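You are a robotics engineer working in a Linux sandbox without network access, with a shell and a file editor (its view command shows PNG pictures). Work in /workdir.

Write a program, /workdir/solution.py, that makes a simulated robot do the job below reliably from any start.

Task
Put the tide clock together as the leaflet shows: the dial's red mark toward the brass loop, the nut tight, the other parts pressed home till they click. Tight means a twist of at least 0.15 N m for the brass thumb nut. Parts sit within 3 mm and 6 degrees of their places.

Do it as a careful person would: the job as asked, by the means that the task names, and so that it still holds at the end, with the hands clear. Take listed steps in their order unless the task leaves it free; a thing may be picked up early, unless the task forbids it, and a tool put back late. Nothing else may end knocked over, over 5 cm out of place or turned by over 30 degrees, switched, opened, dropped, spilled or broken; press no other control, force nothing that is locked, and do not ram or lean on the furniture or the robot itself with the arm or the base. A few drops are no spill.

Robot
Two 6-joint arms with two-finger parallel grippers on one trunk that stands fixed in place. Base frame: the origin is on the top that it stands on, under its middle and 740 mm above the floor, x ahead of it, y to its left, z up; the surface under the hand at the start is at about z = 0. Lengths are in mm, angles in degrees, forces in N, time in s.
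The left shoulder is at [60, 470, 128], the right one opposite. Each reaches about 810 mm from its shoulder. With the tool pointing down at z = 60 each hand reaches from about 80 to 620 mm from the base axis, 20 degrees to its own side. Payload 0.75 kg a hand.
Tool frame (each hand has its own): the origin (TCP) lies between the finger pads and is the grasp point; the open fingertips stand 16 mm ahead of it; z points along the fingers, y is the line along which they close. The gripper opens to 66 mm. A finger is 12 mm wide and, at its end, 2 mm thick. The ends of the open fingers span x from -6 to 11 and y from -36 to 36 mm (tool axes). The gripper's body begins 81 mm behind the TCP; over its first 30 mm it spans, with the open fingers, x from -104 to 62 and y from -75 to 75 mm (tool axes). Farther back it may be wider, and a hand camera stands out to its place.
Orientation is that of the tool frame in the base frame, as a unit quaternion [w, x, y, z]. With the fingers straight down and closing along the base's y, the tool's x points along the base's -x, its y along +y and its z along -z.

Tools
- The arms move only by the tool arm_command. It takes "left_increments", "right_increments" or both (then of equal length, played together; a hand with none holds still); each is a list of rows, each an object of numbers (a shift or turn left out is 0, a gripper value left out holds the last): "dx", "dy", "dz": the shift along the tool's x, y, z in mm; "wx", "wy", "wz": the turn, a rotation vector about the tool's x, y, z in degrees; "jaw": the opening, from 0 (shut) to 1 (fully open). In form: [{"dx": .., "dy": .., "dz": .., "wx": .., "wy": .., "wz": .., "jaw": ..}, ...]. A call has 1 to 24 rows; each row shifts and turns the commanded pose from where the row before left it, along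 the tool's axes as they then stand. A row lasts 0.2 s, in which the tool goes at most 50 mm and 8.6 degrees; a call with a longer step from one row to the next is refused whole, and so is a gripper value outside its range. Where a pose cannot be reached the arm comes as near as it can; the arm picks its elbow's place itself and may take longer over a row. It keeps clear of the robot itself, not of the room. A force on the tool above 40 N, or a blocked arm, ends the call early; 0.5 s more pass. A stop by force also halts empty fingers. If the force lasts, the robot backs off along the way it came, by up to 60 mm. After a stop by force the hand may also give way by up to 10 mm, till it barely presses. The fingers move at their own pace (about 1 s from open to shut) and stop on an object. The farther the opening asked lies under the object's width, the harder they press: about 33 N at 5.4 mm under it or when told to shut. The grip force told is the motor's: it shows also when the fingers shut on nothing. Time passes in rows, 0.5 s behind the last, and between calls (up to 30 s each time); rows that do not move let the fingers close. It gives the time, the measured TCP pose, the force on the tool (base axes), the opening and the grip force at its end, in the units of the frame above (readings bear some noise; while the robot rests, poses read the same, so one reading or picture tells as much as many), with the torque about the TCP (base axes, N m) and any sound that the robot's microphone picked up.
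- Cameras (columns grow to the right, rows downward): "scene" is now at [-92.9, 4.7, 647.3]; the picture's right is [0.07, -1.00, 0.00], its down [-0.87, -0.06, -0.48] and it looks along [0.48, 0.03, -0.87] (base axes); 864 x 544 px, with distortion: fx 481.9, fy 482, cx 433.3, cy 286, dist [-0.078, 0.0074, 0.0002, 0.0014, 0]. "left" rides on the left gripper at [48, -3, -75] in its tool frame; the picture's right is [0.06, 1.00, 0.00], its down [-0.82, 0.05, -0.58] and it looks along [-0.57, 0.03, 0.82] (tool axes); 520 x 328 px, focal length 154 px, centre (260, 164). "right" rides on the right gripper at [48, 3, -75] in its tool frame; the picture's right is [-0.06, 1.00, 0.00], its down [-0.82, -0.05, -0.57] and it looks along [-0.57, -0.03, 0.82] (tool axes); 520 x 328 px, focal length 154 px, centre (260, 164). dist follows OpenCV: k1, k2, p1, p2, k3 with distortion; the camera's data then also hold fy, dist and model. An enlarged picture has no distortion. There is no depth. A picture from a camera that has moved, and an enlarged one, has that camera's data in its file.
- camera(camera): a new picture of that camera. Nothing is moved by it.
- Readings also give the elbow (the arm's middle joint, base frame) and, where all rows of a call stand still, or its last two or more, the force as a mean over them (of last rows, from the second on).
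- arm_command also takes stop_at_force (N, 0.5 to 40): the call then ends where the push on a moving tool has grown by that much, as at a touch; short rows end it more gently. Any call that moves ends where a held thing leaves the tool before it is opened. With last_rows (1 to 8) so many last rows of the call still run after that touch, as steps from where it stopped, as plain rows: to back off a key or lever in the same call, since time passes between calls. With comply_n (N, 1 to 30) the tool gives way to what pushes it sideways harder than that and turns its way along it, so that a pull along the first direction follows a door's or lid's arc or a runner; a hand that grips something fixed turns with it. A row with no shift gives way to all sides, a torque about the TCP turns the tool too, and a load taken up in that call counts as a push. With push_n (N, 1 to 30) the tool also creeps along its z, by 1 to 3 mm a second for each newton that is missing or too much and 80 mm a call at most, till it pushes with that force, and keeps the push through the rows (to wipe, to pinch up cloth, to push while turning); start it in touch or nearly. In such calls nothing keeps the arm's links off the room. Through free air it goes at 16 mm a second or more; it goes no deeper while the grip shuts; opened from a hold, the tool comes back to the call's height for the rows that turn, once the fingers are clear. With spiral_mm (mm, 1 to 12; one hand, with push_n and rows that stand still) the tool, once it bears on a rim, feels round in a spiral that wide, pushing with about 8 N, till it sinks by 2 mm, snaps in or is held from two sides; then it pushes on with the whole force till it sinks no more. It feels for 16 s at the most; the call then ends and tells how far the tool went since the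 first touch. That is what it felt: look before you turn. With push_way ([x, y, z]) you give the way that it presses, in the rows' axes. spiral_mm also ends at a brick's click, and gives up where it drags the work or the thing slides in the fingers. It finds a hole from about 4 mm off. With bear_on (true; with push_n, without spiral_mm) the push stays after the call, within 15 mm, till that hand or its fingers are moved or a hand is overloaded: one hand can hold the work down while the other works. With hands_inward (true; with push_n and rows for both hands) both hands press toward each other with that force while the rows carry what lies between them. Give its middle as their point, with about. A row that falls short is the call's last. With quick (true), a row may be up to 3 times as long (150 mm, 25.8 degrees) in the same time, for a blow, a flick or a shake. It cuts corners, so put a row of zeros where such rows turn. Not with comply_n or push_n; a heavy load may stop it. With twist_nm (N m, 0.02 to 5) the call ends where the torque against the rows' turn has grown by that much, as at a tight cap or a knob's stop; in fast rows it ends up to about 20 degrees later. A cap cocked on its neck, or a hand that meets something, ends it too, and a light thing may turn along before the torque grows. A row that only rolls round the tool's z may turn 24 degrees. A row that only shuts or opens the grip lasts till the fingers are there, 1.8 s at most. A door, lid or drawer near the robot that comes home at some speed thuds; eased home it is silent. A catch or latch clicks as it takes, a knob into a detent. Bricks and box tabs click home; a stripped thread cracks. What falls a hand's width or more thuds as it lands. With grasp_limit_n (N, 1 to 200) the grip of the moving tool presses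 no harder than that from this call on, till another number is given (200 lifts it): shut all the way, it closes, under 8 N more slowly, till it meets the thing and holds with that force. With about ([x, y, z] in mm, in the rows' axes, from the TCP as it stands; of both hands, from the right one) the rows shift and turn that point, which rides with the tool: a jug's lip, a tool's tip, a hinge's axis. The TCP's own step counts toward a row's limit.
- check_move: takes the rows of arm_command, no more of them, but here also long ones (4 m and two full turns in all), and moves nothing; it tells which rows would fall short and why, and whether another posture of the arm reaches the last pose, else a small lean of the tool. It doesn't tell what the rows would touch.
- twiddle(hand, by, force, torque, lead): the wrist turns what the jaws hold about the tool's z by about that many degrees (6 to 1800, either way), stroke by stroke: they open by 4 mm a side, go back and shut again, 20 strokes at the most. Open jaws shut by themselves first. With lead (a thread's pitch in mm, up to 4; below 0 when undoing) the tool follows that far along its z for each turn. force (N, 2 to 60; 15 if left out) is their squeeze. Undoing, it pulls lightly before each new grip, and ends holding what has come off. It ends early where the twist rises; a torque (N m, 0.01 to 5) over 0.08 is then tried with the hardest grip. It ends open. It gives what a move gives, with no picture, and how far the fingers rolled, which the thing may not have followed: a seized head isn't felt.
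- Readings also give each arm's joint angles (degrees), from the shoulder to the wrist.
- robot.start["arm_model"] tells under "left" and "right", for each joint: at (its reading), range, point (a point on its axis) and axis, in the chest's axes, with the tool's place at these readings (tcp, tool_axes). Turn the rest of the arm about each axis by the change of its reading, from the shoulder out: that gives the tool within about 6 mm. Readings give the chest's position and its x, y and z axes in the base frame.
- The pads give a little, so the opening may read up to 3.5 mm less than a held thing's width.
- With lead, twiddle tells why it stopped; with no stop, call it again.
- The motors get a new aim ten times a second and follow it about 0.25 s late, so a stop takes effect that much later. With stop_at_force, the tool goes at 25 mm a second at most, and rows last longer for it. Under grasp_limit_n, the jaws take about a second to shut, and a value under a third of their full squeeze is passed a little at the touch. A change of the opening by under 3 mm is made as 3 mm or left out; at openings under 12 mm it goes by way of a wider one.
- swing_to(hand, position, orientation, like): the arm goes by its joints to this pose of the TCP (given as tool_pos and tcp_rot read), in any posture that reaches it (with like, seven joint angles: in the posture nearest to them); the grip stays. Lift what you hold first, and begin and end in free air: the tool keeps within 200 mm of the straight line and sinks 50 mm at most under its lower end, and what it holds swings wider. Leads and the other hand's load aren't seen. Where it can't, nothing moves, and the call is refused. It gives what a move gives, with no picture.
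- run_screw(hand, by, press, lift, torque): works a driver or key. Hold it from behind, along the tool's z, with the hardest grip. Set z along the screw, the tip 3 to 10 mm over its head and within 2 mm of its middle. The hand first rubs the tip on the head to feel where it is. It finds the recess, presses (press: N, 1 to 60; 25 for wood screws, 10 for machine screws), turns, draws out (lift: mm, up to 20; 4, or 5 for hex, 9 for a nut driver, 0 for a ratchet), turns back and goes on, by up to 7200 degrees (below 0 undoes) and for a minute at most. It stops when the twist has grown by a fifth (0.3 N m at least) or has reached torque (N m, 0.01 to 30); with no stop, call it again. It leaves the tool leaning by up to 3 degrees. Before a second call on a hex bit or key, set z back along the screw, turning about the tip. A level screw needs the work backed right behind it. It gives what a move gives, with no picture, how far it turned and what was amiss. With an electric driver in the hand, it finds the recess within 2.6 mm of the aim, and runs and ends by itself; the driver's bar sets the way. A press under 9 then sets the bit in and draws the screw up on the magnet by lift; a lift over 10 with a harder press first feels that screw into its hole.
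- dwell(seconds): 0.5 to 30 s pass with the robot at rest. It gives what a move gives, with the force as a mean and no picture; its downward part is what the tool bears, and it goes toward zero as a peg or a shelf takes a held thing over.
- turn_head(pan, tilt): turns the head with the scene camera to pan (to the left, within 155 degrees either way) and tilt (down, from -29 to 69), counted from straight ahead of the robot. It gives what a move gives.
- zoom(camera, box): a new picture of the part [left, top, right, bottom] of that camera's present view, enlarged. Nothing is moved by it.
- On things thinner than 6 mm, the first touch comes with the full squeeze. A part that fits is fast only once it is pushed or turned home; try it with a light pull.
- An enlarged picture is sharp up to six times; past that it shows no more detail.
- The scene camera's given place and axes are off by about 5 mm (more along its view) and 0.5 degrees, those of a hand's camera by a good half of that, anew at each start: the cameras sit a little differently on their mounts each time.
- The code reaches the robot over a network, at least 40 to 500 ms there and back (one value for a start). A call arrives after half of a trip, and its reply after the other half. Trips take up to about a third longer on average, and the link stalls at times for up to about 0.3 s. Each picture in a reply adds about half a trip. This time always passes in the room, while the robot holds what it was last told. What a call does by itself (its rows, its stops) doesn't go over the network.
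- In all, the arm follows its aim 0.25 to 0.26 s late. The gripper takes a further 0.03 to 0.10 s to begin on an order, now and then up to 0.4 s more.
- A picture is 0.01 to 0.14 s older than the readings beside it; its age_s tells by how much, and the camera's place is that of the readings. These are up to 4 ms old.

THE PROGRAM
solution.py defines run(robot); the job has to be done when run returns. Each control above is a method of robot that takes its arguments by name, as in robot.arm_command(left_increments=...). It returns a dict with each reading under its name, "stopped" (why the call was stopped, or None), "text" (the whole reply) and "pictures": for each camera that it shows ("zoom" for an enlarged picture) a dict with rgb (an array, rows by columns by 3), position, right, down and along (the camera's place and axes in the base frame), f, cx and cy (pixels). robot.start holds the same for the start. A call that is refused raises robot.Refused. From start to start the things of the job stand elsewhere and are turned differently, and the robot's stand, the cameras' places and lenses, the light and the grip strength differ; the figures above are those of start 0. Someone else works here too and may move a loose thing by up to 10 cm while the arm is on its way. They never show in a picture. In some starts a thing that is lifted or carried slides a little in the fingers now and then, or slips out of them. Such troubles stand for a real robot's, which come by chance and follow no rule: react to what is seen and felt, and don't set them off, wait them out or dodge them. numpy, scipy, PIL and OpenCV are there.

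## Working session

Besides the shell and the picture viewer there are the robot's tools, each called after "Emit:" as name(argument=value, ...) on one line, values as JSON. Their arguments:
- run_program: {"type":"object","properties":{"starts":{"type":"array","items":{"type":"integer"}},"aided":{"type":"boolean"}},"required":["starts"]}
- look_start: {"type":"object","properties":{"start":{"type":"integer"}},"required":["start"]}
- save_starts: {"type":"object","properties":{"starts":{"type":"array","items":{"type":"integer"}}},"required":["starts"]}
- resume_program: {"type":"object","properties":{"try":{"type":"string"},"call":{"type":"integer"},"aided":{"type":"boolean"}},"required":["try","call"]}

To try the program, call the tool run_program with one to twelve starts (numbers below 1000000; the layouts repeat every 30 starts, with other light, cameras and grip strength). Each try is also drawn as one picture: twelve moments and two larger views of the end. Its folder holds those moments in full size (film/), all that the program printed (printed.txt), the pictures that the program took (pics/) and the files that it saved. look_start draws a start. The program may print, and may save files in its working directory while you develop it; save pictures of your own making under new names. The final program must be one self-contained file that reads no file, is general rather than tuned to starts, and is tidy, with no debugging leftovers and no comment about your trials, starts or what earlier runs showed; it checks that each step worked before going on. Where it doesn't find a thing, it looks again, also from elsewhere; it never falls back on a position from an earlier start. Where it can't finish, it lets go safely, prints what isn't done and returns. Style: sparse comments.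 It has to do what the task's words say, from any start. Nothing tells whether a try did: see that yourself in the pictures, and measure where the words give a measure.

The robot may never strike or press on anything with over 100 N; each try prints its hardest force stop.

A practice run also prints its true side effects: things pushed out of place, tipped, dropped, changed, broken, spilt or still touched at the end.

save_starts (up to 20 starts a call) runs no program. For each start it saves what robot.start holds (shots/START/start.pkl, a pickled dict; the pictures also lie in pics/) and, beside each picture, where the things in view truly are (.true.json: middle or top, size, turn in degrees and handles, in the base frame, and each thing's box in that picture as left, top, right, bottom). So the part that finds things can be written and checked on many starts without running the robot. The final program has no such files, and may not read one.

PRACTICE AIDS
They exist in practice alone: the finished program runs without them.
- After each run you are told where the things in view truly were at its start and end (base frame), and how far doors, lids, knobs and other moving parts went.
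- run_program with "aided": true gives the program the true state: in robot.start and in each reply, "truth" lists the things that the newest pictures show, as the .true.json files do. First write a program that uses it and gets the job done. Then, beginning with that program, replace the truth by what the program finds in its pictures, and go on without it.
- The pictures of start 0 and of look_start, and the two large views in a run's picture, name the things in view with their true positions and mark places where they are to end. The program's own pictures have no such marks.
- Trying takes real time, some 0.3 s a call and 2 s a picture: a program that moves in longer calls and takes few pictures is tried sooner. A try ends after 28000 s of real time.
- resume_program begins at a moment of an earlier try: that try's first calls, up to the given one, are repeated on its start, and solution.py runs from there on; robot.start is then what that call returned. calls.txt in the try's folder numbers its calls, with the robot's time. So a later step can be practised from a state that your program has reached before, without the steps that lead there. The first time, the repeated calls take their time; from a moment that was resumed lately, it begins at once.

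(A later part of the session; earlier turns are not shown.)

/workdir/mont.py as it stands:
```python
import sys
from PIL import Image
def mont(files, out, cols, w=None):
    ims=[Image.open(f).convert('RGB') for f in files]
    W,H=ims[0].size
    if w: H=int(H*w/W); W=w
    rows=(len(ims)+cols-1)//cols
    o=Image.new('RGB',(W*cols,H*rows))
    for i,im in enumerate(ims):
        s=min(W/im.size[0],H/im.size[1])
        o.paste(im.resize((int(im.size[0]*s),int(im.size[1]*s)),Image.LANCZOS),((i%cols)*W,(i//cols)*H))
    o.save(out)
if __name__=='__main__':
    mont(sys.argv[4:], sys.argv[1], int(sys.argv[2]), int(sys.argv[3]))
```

```bash
cd /workdir; sed -n '/===== movement 1/,$p' runs/039_start105/log.txt | cut -c1-170 | head -50; for d in runs/039_start*; do echo "--- $d $(grep -c 'heard: snap' $d/log.txt) BAD $(grep -c BAD $d/log.txt)"; grep -E "^[a-z]|## (set_down|fasten)|## press [^r]" $d/log.txt | cut -c1-90 | uniq -c | head -5; done
```

```text
===== movement 1
CHECKPOINT movement1 call 87
  ## locate case call 88 t 120
    look 33 scene case sup 0.94 mark 0.97 n 377 chi 0 [-0.0 -0.0 0.0 | -0.0 -0.0 -0.0] at [335.   92.4  -0. ] -94.4 tilt 0  
  ## locate movement call 89 t 120
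    look 34 scene movement sup 0.92 mark 0.82 n 106 chi 2 [0.0 0.0 -0.1 | 0.0 0.0 -0.0] at [ 93.  313.1  -0.1] 4.4 tilt 0  
  ## bring movement call 90 t 120
    plan movement [ 93. 313.] -> [335.  92.] cost 16.9 left lean 10 10 twists [9, 45] span 457
    plan movement [ 93. 313.] -> [170.  35.] cost 16.7 left lean 10 10 twists [9, 9] span 429
    plan movement [ 93. 313.] -> [ 198. -155.] cost 21.9 left lean 18 18 twists [15, 7] span 586
    plan movement [ 93. 313.] -> [182. 172.] cost 16.7 left lean 10 10 twists [9, -5] span 308
    plan movement [ 93. 313.] -> [ 150. -180.] cost 29.2 left lean 18 18 twists [-50, 169] span 596
    plan movement [ 93. 313.] -> [142. 202.] cost 16.7 left lean 10 10 twists [9, -13] span 270
    plan movement [ 93. 313.] -> [ 232. -192.] cost inf
  ## pick left movement  call 90 t 120
    look 35 left movement sup 0.90 mark 0.89 n 105 chi 3 [1.0 0.5 0.2 | 0.1 -0.0 0.0] at [ 94.  313.6   0.2] 4.4 tilt 0  
    look 36 left movement sup 0.87 mark 0.81 n 103 chi 2 [0.0 -0.3 -0.0 | 0.1 0.0 0.0] at [ 93.3 313.   -0.1] 4.4 tilt 0  
      step 97 l [-0.4 -0.7 1.9 | 0.4 -0.1 -0.1] z 25.9 F [-0.6 -0.4  2.2]
    >> 98 arm_command left hand out of reach, approached as far as the arm can: row 2 (row 2: the arm would meet the robot's body; short by 4.0 mm and 1.0 degrees)
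      step 98 l [0.4 -0.4 3.7 | 0.4 -0.1 0.1] z 25.7 F [-0.5 -0.4 -0.3]
      step 99 l [0.4 -0.3 3.7 | 0.4 -0.1 0.1] z 25.7 F [-0.3 -0.9  1.8]
      step 100 l [-0.9 -0.3 4.0 | 0.4 -0.1 -0.2] z 26.0 F [1.3 0.1 0.8]
      step 101 l [0.9 -1.0 3.7 | 0.3 -0.5 0.2] z 25.6 F [-0.7  0.2  0.8]
      step 102 l [0.7 -2.9 4.1 | -0.4 -0.6 0.4] z 26.1 F [0.7 0.9 0.6]
    >> 103 arm_command left hand out of reach, approached as far as the arm can: row 2 (row 2: the arm would meet the robot's body; short by 4.0 mm and 0.0 degrees)
      step 103 l [0.5 -2.4 5.5 | -0.7 -0.6 0.4] z 27.4 F [ 0.7 -2.   0.4]
      step 104 l [0.8 -3.8 6.5 | -1.7 -0.7 0.2] z 28.4 F [-0.3 -1.6  0.7]
      step 105 l [0.7 -3.1 7.8 | -2.4 -0.8 0.3] z 29.7 F [-0.4 -1.   0.9]
      step 106 l [0.5 -5.3 8.0 | -3.0 -0.8 0.4] z 29.9 F [-1.2  1.4  0.1]
      step 107 l [1.8 -3.2 6.5 | -2.3 -0.3 1.1] z 28.5 F [ 0.6  2.1 -0.7]
      step 108 l [2.6 -4.2 7.4 | -2.5 -0.7 0.0] z 29.3 F [0.1 1.9 0.2]
      step 109 l [0.5 -3.4 6.0 | -2.0 -0.5 0.3] z 28.0 F [ 0.2  2.  -0.7]
      step 110 l [0.9 -4.2 6.0 | -2.2 -0.8 -0.9] z 27.9 F [-1.7  0.6  0.7]
      step 111 l [1.1 -3.9 6.9 | -2.3 -0.3 0.8] z 28.9 F [ 0.7  0.3 -0.8]
      step 112 l [1.6 -5.2 7.2 | -2.5 -1.0 -0.8] z 29.1 F [-0.9  0.7  2. ]
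      step 113 l [1.2 -3.8 7.5 | -2.3 -0.4 0.7] z 29.5 F [0.6 0.  0.8]
    grasp movement 65.8 [1.2 -3.8 7.5 | -2.3 -0.4 0.7]
movement: the fingers don't get round the movement
===== movement 2
CHECKPOINT movement2 call 113
  ## locate case call 116 t 164
    look 37 scene case sup 0.95 mark 0.94 n 377 chi 0 [-0.0 -0.0 -0.0 | 0.0 -0.0 -0.0] at [335.2  92.3  -0. ] -94.4 tilt 0  
  ## locate movement call 117 t 164
    look 38 scene movement sup 0.95 mark 0.82 n 106 chi 2 [0.0 0.0 -0.1 | -0.0 -0.0 -0.0] at [ 93.3 313.3  -0.1] 4.4 tilt 0  
  ## bring movement call 118 t 164
    plan movement [ 93. 313.] -> [335.  92.] cost 8.6 left lean 0 0 twists [5, 37] span 484
  ## pick left movement  call 118 t 164
    look 39 left movement sup 0.91 mark 0.96 n 105 chi 0 [0.2 -0.2 0.1 | -0.0 0.0 -0.0] at [ 93.4 313.1   0.1] 4.4 tilt 0  
    look 40 left movement sup 0.86 mark 0.74 n 105 chi 1 [0.2 0.1 -0.0 | 0.0 -0.0 -0.0] at [ 93.4 313.4  -0.1] 4.3 tilt 0  
      step 125 l [1.8 -3.3 6.6 | -2.4 -0.3 0.3] z 29.4 F [-0.2 -0.2  2.2]
--- runs/039_start100 4 BAD 11
      1 cell: the cell isn't where it was
--- runs/039_start103 4 BAD 17
--- runs/039_start104 4 BAD 10
--- runs/039_start105 1 BAD 5
      2 movement: the fingers don't get round the movement
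     14 movement: arm_command was refused: row 1 steps farther than a row can; nothing moved
      1 the movement could not be fitted
--- runs/039_start107 4 BAD 8
      1 movement: the movement isn't where it was
--- runs/039_start108 4 BAD 9
      1 cell: the cell isn't where it was
--- runs/039_start91 4 BAD 7
--- runs/039_start94 4 BAD 11
      1 cell: the cell isn't where it was
--- runs/039_start96 4 BAD 6
--- runs/039_start97 4 BAD 7
--- runs/039_start98 4 BAD 20
      1 dial: the dial isn't where it was
      1 rim: the case isn't where it was
--- runs/039_start99 4 BAD 11
      1 cell: the case isn't where it was
```

```bash
cd /workdir && sed -n '/===== movement 2/,/===== movement 4/p' runs/039_start105/log.txt | cut -c1-190 | tail -26;  sed -n '/===== cell 1/,/===== movement 1/p' runs/039_start105/log.txt | grep -v step | cut -c1-150 | grep -E "plan|##|>>"; grep -h -i "robot's body\|out of reach" runs/0[23]*/log.txt runs/0[23]*/printed.txt | cut -c1-160 | sort | uniq -c | sort -rn | head; grep -E "plan movement|grasp movement" runs/029_start15/printed.txt runs/033_start45/log.txt | cut -c1-150
```

```text
    grasp movement 65.8 [0.1 -3.9 6.1 | -2.1 -0.4 0.3]
movement: the fingers don't get round the movement
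===== movement 3
CHECKPOINT movement3 call 141
  ## locate case call 144 t 205
    look 41 scene case sup 0.94 mark 0.94 n 377 chi 0 [0.0 -0.0 0.0 | 0.0 -0.0 -0.0] at [335.2  92.3   0. ] -94.4 tilt 0  
  ## locate movement call 145 t 205
    look 42 scene movement sup 0.92 mark 0.82 n 106 chi 2 [0.0 0.0 -0.1 | -0.0 0.0 -0.0] at [ 93.3 313.3  -0.1] 4.4 tilt 0  
  ## bring movement call 146 t 205
    plan movement [ 93. 313.] -> [335.  92.] cost 12.6 left lean 0 0 twists [-84, 37] span 485
    plan movement [ 93. 313.] -> [170.  35.] cost 12.5 left lean 0 0 twists [-84, -3] span 466
    plan movement [ 93. 313.] -> [ 198. -155.] cost 17.3 left lean 18 18 twists [129, -5] span 586
    plan movement [ 93. 313.] -> [182. 172.] cost 12.5 left lean 0 0 twists [-84, 5] span 344
    plan movement [ 93. 313.] -> [ 150. -180.] cost 21.7 left lean 18 18 twists [-50, 169] span 596
    plan movement [ 93. 313.] -> [142. 202.] cost 12.5 left lean 0 0 twists [-84, 0] span 305
    plan movement [ 93. 313.] -> [ 232. -192.] cost inf
  ## pick left movement  call 146 t 205
    look 43 left movement sup 0.78 mark 0.54 n 106 chi 1 [-0.1 -0.2 0.0 | -0.1 0.0 0.0] at [ 93.2 313.1  -0.1] 4.4 tilt 0  
    >> 150 arm_command left hand out of reach, approached as far as the arm can: row 4 (row 4: the arm would meet the robot's body; short by 18.0 mm and 1.0 degrees)
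    look 44 left movement sup 0.77 mark 0.43 n 106 chi 1 [0.0 -0.2 -0.1 | -0.1 0.0 -0.0] at [ 93.3 313.1  -0.1] 4.4 tilt 0  
    >> 152 arm_command left hand out of reach, approached as far as the arm can: row 3 (row 3: the arm would meet the robot's body; short by 8.0 mm and 0.0 degrees)
    >> 153 arm_command left hand out of reach, approached as far as the arm can: row 5 (row 5: the arm would meet the robot's body; short by 8.0 mm and 0.0 degrees)
      step 153 l [-7.0 13.5 75.8 | -3.2 -1.3 0.1] z 98.5 F [-1.2 -0.5  0.7]
    grasp movement 65.8 [-7.0 13.5 77.8 | -3.2 -1.3 0.1]
movement: arm_command was refused: row 1 steps farther than a row can; nothing moved
===== movement 4
  ## locate case call 24 t 8
  ## locate cell call 25 t 8
  ## bring cell call 26 t 8
    plan cell [174.  18.] -> [385.  88.] cost 1.8 left lean 0 10 twists [-4, -142] span 489
  ## pick left cell  call 26 t 8
  ## gauge left call 26 t 8
  ## insert left cell call 55 t 73
  ## approach left cell call 55 t 73
    >> 76 arm_command heard: snap
  ## release left cell call 76 t 105
  ## withdraw left cell call 78 t 108
  ## locate case call 86 t 120
      1     >> 98 arm_command left hand out of reach, approached as far as the arm can: row 2 (row 2: the arm would meet the robot's body; short by 4.0 mm and 1.0 degre
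      1     >> 317 arm_command left hand out of reach, approached as far as the arm can: row 1 (row 1: the arm is stretched; short by 16.0 mm and 2.0 degrees)
      1     >> 185 arm_command left hand out of reach, approached as far as the arm can: row 1 (row 1: the arm would meet the robot's body; short by 24.0 mm and 0.0 deg
      1     >> 184 arm_command left hand out of reach, approached as far as the arm can: row 1 (row 1: the arm would meet the robot's body; short by 25.0 mm and 0.0 deg
      1     >> 180 arm_command left hand out of reach, approached as far as the arm can: row 1 (row 1: the arm would meet the robot's body; short by 23.0 mm and 0.0 deg
      1     >> 179 arm_command left hand out of reach, approached as far as the arm can: row 1 (row 1: the arm would meet the robot's body; short by 25.0 mm and 0.0 deg
      1     >> 175 arm_command left hand out of reach, approached as far as the arm can: row 1 (row 1: the arm would meet the robot's body; short by 23.0 mm and 0.0 deg
      1     >> 174 arm_command left hand out of reach, approached as far as the arm can: row 1 (row 1: the arm would meet the robot's body; short by 26.0 mm and 0.0 deg
      1     >> 170 arm_command left hand out of reach, approached as far as the arm can: row 1 (row 1: the arm would meet the robot's body; short by 24.0 mm and 0.0 deg
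      1     >> 169 arm_command left hand out of reach, approached as far as the arm can: row 1 (row 1: the arm would meet the robot's body; short by 23.0 mm and 0.0 deg
runs/029_start15/printed.txt:    plan movement [ 92. 317.] -> [333.  95.] cost 16.1 left lean 0 twists [8, 40] span 481
runs/029_start15/printed.txt:    plan movement [ 92. 317.] -> [170.  38.] cost 16.0 left lean 0 twists [8, -10] span 463
runs/029_start15/printed.txt:    plan movement [ 92. 317.] -> [ 200. -152.] cost 22.1 left lean 18 twists [4, -146] span 587
runs/029_start15/printed.txt:    plan movement [ 92. 317.] -> [ 152. -175.] cost 24.1 left lean 18 twists [4, 161] span 594
runs/029_start15/printed.txt:    plan movement [ 92. 317.] -> [180. 178.] cost 16.0 left lean 0 twists [8, -2] span 338
runs/029_start15/printed.txt:    plan movement [ 92. 317.] -> [ 228. -195.] cost inf
runs/029_start15/printed.txt:    plan movement [ 92. 317.] -> [142. 212.] cost 16.0 left lean 0 twists [8, -6] span 296
runs/029_start15/printed.txt:    grasp movement 52.7 [-0.4 0.5 0.9 | 1.0 -0.1 -0.1]
runs/029_start15/printed.txt:    plan movement [144. 212.] -> [333.  95.] cost 0.7 left lean 0 twists [89, 37] span 481
runs/029_start15/printed.txt:    grasp movement 52.7 [-0.7 -0.1 0.0 | 0.5 -0.0 -0.4]
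runs/029_start15/printed.txt:    plan movement [143. 212.] -> [333.  95.] cost 0.1 left lean 0 twists [-1, 37] span 481
runs/029_start15/printed.txt:    grasp movement 52.7 [0.6 -0.5 1.0 | 0.4 -0.1 -0.1]
runs/033_start45/log.txt:    plan movement [ 92. 313.] -> [333.  91.] cost 16.1 left lean 0 twists [5, 37] span 484
runs/033_start45/log.txt:    plan movement [ 92. 313.] -> [168.  35.] cost 16.0 left lean 0 twists [5, 7] span 465
runs/033_start45/log.txt:    plan movement [ 92. 313.] -> [ 200. -155.] cost 22.1 left lean 18 twists [15, 7] span 587
runs/033_start45/log.txt:    plan movement [ 92. 313.] -> [180. 172.] cost 16.0 left lean 0 twists [5, -5] span 343
runs/033_start45/log.txt:    plan movement [ 92. 313.] -> [ 155. -178.] cost 24.4 left lean 18 twists [1, 158] span 597
runs/033_start45/log.txt:    plan movement [ 92. 313.] -> [142. 208.] cost 16.0 left lean 0 twists [5, -9] span 300
runs/033_start45/log.txt:    plan movement [ 92. 313.] -> [ 228. -198.] cost inf
runs/033_start45/log.txt:    grasp movement 52.7 [-0.3 -0.5 1.9 | -0.6 -0.4 0.1]
```

```bash
cd /workdir && ls runs/039_start105/film; python3 mont.py v/a.png 2 700 runs/039_start105/film/0[678]_*.png runs/039_start105/film/11_*.png
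```

```text
00_0s.png
01_19s.png
02_38s.png
03_63s.png
04_88s.png
05_105s.png
06_122s.png
07_145s.png
08_174s.png
09_217s.png
10_231s.png
11_250s.png
```

View /workdir/v/a.png

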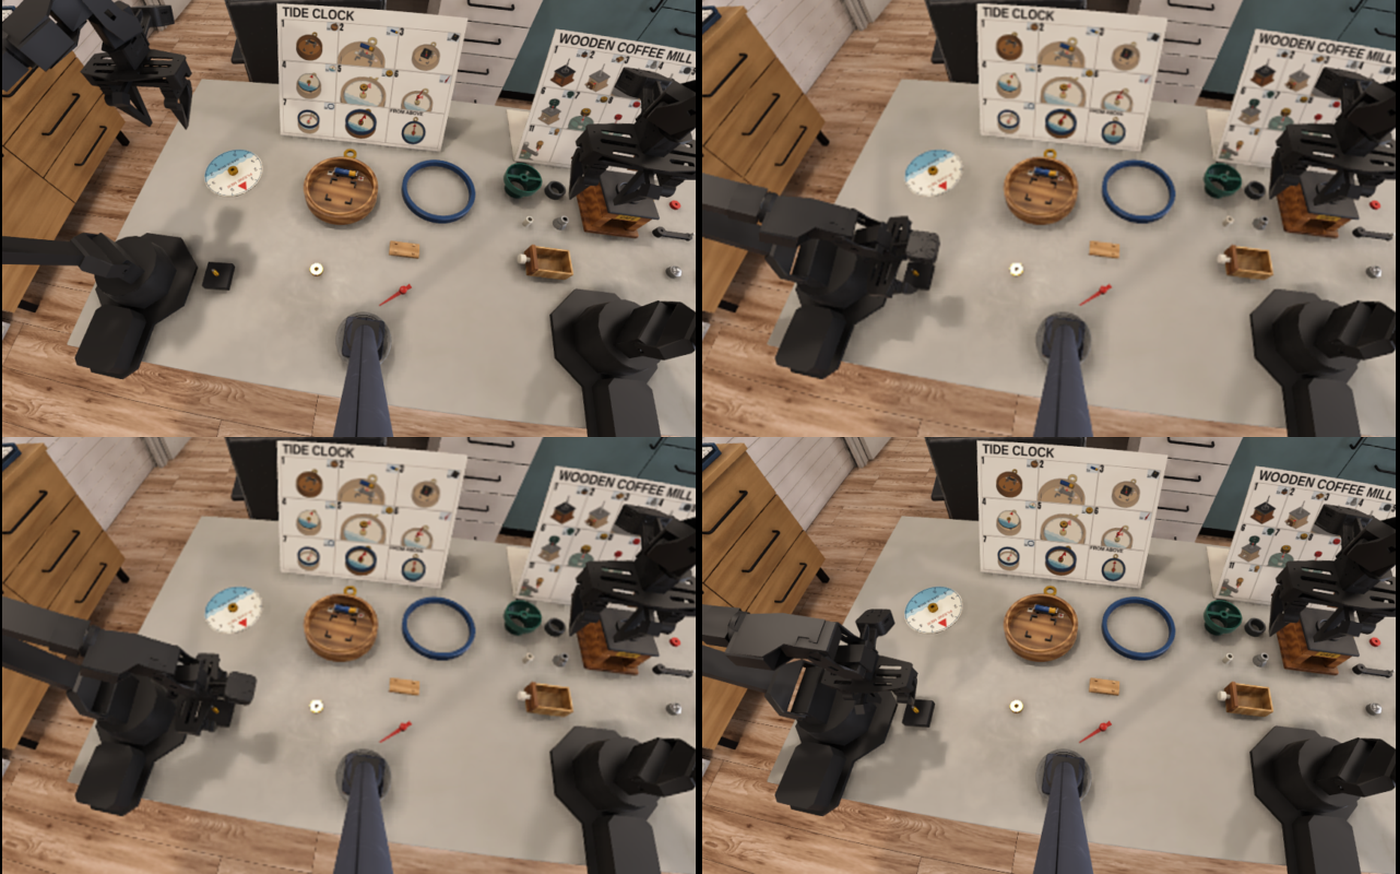

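```bash
cd /workdir && wc -l src/*.py && cat src/f_arm.py
```

```text
   77 src/a_geom.py
  102 src/b_shape.py
  127 src/c_parts.py
  163 src/d_view.py
   68 src/d_wmap.py
   83 src/e_belief.py
  255 src/f_arm.py
  205 src/g_eye.py
  255 src/h_bench.py
  471 src/i_job.py
 1806 total


# ---------------------------------------------------------------- arms

class Trouble(Exception):
    """A step did not work, and may be tried again."""


class Failure(Exception):
    """The job can't be finished."""


class Link:
    """The robot's controls. Every reply brings the arms up to date, and its clicks are counted."""

    def __init__(self, robot):
        self.robot, self.start, self.arms, self.clicks = robot, robot.start, [], 0

    def __call__(self, control, **arguments):
        try:
            reply = getattr(self.robot, control)(**arguments)
        except self.robot.Refused as refusal:
            raise Trouble(f"{control} was refused: {refusal}")
        sounds = " ".join(line for line in reply["text"].split("\n") if line.startswith("heard"))
        self.clicks += "snap" in sounds or "click" in sounds
        for arm in self.arms:
            if arm.side + "_tool_pos" in reply:
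                arm.read(reply)
        return reply


class Chain:
    """The kinematics of one arm."""
    JOINTS = [0, 1, 3, 4, 5, 6]

    def __init__(self, start, side):
        model, chest = start["arm_model"][side], np.array(start["chest position"])
        self.at, self.range = (np.radians(np.array(model[k], float)[self.JOINTS]) for k in ("at", "range"))
        self.points = np.array(model["point"])[self.JOINTS] + chest
        self.axes = unit(np.array(model["axis"], float)[self.JOINTS])
        self.tool = frame(model["tcp"] + chest, Rotation.from_matrix(np.transpose(model["tool_axes"])).as_matrix())

    def forward(self, q):
        """The tool's pose and its nudge for a turn of each joint."""
        T, axes, points = np.eye(4), [], []
        for axis, point, angle in zip(self.axes, self.points, q - self.at):
            axes.append(T[:3, :3] @ axis)
            points.append(apply(T, point))
            R = rot(axis * angle)
            T = T @ frame(point - R @ point, R)
        T = T @ self.tool
        return T, np.hstack([np.cross(axes, T[:3, 3] - points), axes]).T

    def margin(self, q):
        return min((q - self.range[:, 0]).min(), (self.range[:, 1] - q).min())

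    def inverse(self, goal, q):
        """The joint angles for goal that lie nearest to q, or None."""
        for _ in range(40):
            T, J = self.forward(q)
            step = np.linalg.lstsq(J, offset(goal, T), rcond=None)[0]
            q = q + step * min(1.0, 0.3 / max(np.abs(step).max(), 1e-9))
            if np.abs(step).max() < 1e-6:
                return q
        return None


class Arm:
    """Knows where the tool truly is, and moves it with allowance for the joints' friction."""
    PLAY = np.radians([0.22, 0.63, 0.37, 0.2, 0.2, 0.35])
    FINE = np.radians([0.04, 0.11, 0.15, 0.11, 0.15, 0.11])
    THRIFT = np.array([1.2, 0.8, 3.5, 0.6, 1.0, 1.5]) / np.radians(1)
    STIFFNESS = np.array([3.0, 4.1, 4.1, 0.8, 1.3, 0.5]) * 1000 / np.radians(1)
    STRAY = spread(0.35, 0.3, 0.12, 0.1)
    SPAN = 598.0
    JAW = 66.0

    def __init__(self, link, belief, side):
        self.link, self.belief, self.side = link, belief, side
        self.chain = Chain(link.start, side)
        self.shoulder = frame(self.chain.points[1])
        self.sense = np.sign(self.chain.axes[5] @ self.chain.tool[:3, 2])
        # Errors of the joints' zeros, of the shoulder's pose, and what strays with the posture.
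        self.errors, self.slot = np.zeros(18), belief.enrol(self, 18)
        belief.loosen(self.slot, np.r_[np.radians([0.8, 0.6, 0.6, 2.5, 2, 2.5]), spread(5, 2, 0.3, 0.01), self.STRAY])
        self.q, self.lag = self.chain.at, np.zeros(6)
        self.read(link.start)
        self.aim = self.q
        link.arms.append(self)

    def correct(self, d):
        self.errors += d

    def stand(self):
        return nudged(self.shoulder, self.errors[6:12]) @ inv(self.shoulder)

    def jacobian(self, origin):
        J, T = np.zeros((6, len(self.belief.P))), self.T
        Jq = self.chain.forward(self.q + self.errors[:6])[1]
        tool = about(T[:3, 3], origin)
        J[:, self.slot] = np.hstack([tool @ Jq, about(self.shoulder[:3, 3], origin), tool])
        return J

    @property
    def T(self):
        return nudged(self.stand() @ self.chain.forward(self.q + self.errors[:6])[0], self.errors[12:])

    @property
    def twist(self):
        """How far the last joint has rolled the tool about its z."""
        return self.sense * np.degrees(self.q[5])

    @property
    def roll_torque(self):
        return -self.torque @ self.told[:3, 2]

    def hover(self, p, twist=0.0):
        """The pose at p with the fingers straight down and that twist."""
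        way = np.subtract(p, self.shoulder[:3, 3])
        return down(p, np.degrees(np.arctan2(way[1], way[0])) - twist)

    def span(self, T):
        return np.linalg.norm(apply(T, (0, 0, -200)) - self.shoulder[:3, 3])

    def within_reach(self, T):
        """T, drawn toward the shoulder as far as need be."""
        way = unit((self.shoulder[:3, 3] - T[:3, 3]) * (1, 1, 0))
        poses = (frame(T[:3, 3] + d * way, T[:3, :3]) for d in range(0, 400, 4))
        return next((pose for pose in poses if self.joints(pose) is not None), T)

    def hulls(self):
        """Clouds of points round the gripper's body and the links."""
        cube = np.array([(x, y, z) for x in SIDES for y in SIDES for z in SIDES])
        wrist, shoulder = apply(self.T, (0, 0, -200)), self.shoulder[:3, 3]
        body = apply(self.T, cube * (83, 75, 35) + (-21, 0, -110))
        return [body] + [np.vstack([a + 36 * cube, b + 36 * cube])
                         for a, b in ((body.mean(0), wrist), (wrist, self.elbow), (self.elbow, shoulder))]

    def joints(self, goal):
        """The readings at which the tool is truly at goal, or None if it can't get there."""
        goal = inv(self.stand()) @ nudged(goal, -self.errors[12:])
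        if self.span(goal) > self.SPAN:
            return None
        wrist = apply(goal, (0, 0, -200)) - self.shoulder[:3, 3]
        q = np.array([self.chain.axes[0, 2] * np.arctan2(wrist[1], wrist[0]), 0.3, 1.3, 0, np.pi - 1.6, 0])
        T, J = self.chain.forward(q)
        q[5] = offset(goal, T)[3:] @ J[3:, 5]
        q = self.chain.inverse(goal, q)
        if q is None:
            return None
        q = wrap(q - self.errors[:6], 2 * np.pi)
        return q if self.chain.margin(q) > np.radians(2) else None

    def read(self, reply):
        w, x, y, z = reply[self.side + "_tcp_rot"]
        self.told = frame(reply[self.side + "_tool_pos"], Rotation.from_quat([x, y, z, w]).as_matrix())
        self.opening = reply[self.side + "_grip_width"]
        self.force, self.torque = np.array(reply[self.side + "_force"]), np.array(reply[self.side + "_ft_torque"])
        self.elbow = np.array(reply[self.side + "_elbow"])
        self.follow(self.told, np.radians(reply[self.side + "_joint angles"])[Chain.JOINTS])

    def follow(self, told, guess):
        q = self.chain.inverse(told, guess)
        q = guess if q is None else q
        keep = np.exp(-np.linalg.norm(q - self.q) / 0.6)
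        self.errors[12:] *= keep
        self.belief.loosen(slice(self.slot.stop - 6, self.slot.stop), self.STRAY * np.sqrt(1 - keep ** 2), keep)
        self.q = q

    def send(self, rows):
        for i in range(0, len(rows), 24):
            stopped = self.link("arm_command", **{self.side + "_increments": rows[i:i + 24]})["stopped"]
            if stopped:
                self.aim = self.q
                raise Trouble(stopped)

    def rows(self, path):
        """Rows along a list of commanded poses, rounded as the robot rounds them."""
        T, rows = self.chain.forward(self.aim)[0], []
        for goal in path:
            step = inv(T) @ goal
            shift, turn = np.round(step[:3, 3], 1), np.round(np.degrees(rotvec(step[:3, :3])), 2)
            rows.append(row(*shift, *turn))
            T = T @ frame(shift, rot(np.radians(turn)))
        return rows, T

    def path(self, start, wish, pace):
        """Poses from the joint angles start on, in an arc round the shoulder."""
        hub = self.shoulder[:3, 3]
        a, b = (self.chain.forward(q)[0][:3, 3] - hub for q in (start, start + wish))
        turn = np.degrees(np.abs(wish[[1, 2, 4]].sum()) + np.abs(wish[[0, 3, 5]]).sum())
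        n = int(np.ceil(max(1.2 * np.linalg.norm(b - a) / pace, turn / 8, 1)))
        ends = np.array([(np.hypot(*p[:2]), np.arctan2(p[1], p[0]), p[2]) for p in (a, b)])
        poses = []
        for s in np.linspace(0, 1, n + 1):
            r, angle, z = (1 - s) * ends[0] + s * ends[1]
            poses.append(frame(hub + (r * np.cos(angle), r * np.sin(angle), z), self.chain.forward(start + s * wish)[0][:3, :3]))
        return poses

    def glide(self, wish, pace=35.0, load=0.0):
        """Turns the joints by wish, first through their dead bands; load is a push downward on top of that."""
        before = self.q
        start = self.q - self.lag + self.PLAY * np.tanh(wish / self.FINE)
        start -= self.chain.forward(self.q)[1][2] * load / self.STIFFNESS
        path = self.path(start, wish, pace)
        rows, end = self.rows(path)
        self.aim = start + wish + np.linalg.lstsq(self.chain.forward(start + wish)[1], offset(end, path[-1]), rcond=None)[0]
        self.send(rows + [row()])
        if not load and self.force[2] < 4:
            way = np.sign(wish) * ((self.q - before) * np.sign(wish) > np.radians(0.08)) * (np.abs(wish) > self.FINE)
            off = np.clip(self.q - self.aim, -0.05, 0.05)
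            self.lag += 0.8 * (np.where(way, off + way * self.PLAY, np.clip(self.lag, off - self.PLAY, off + self.PLAY)) - self.lag)

    def go(self, goal, pace=35.0):
        q = self.joints(goal)
        if q is None:
            raise Trouble(f"the {self.side} arm can't reach its goal")
        self.glide(q - self.q, pace)

    def jaws(self, opening):
        self.send([dict(jaw=float(np.clip(opening / self.JAW, 0, 1)))])

    def roll(self, angle):
        """Turns the tool about its z alone."""
        n = int(np.ceil(abs(angle) / 24)) or 1
        each = round(angle / n, 2)
        self.aim = self.aim + np.radians(n * each) * self.sense * np.eye(6)[5]
        self.send([row(wz=each)] * n)

    def step(self, goal, tip=np.eye(4), load=0.0):
        """One small move that brings tip, a pose that rides on the tool, toward goal."""
        here = self.T @ tip
        miss = offset(goal, here)
        far = np.linalg.norm(miss[3:]) > np.radians(1.5) or np.linalg.norm(miss[:3]) > 5
        scale = spread(0.5, 1.0, 0.5 if far else 1.5, 0.5)
        A = about(self.T[:3, 3], here[:3, 3]) @ self.chain.forward(self.q)[1] / scale[:, None]
        thrift = np.diag((self.THRIFT * (0.2 if far else 1)) ** 2)
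        self.glide(np.linalg.solve(A.T @ A + thrift, A.T @ (miss / scale)), 10.0, load)

    def settle(self, goal, tip=np.eye(4), within=0.5, height=1.2):
        """Steps until tip is at goal; says False if it doesn't get there or comes to bear on something."""
        blocked = 0
        for n in range(16):
            miss = offset(goal, self.T @ tip)
            if np.hypot(*miss[:2]) < within + 0.03 * n and abs(miss[2]) < height and np.linalg.norm(miss[3:]) < np.radians(1.5):
                return True
            blocked = blocked + 1 if self.force[2] > 5 and miss[2] < -height else 0
            if blocked == 3:
                break
            self.step(goal, tip)
        return False


def row(dx=0.0, dy=0.0, dz=0.0, wx=0.0, wy=0.0, wz=0.0):
    return dict(dx=float(dx), dy=float(dy), dz=float(dz), wx=float(wx), wy=float(wy), wz=float(wz))
```

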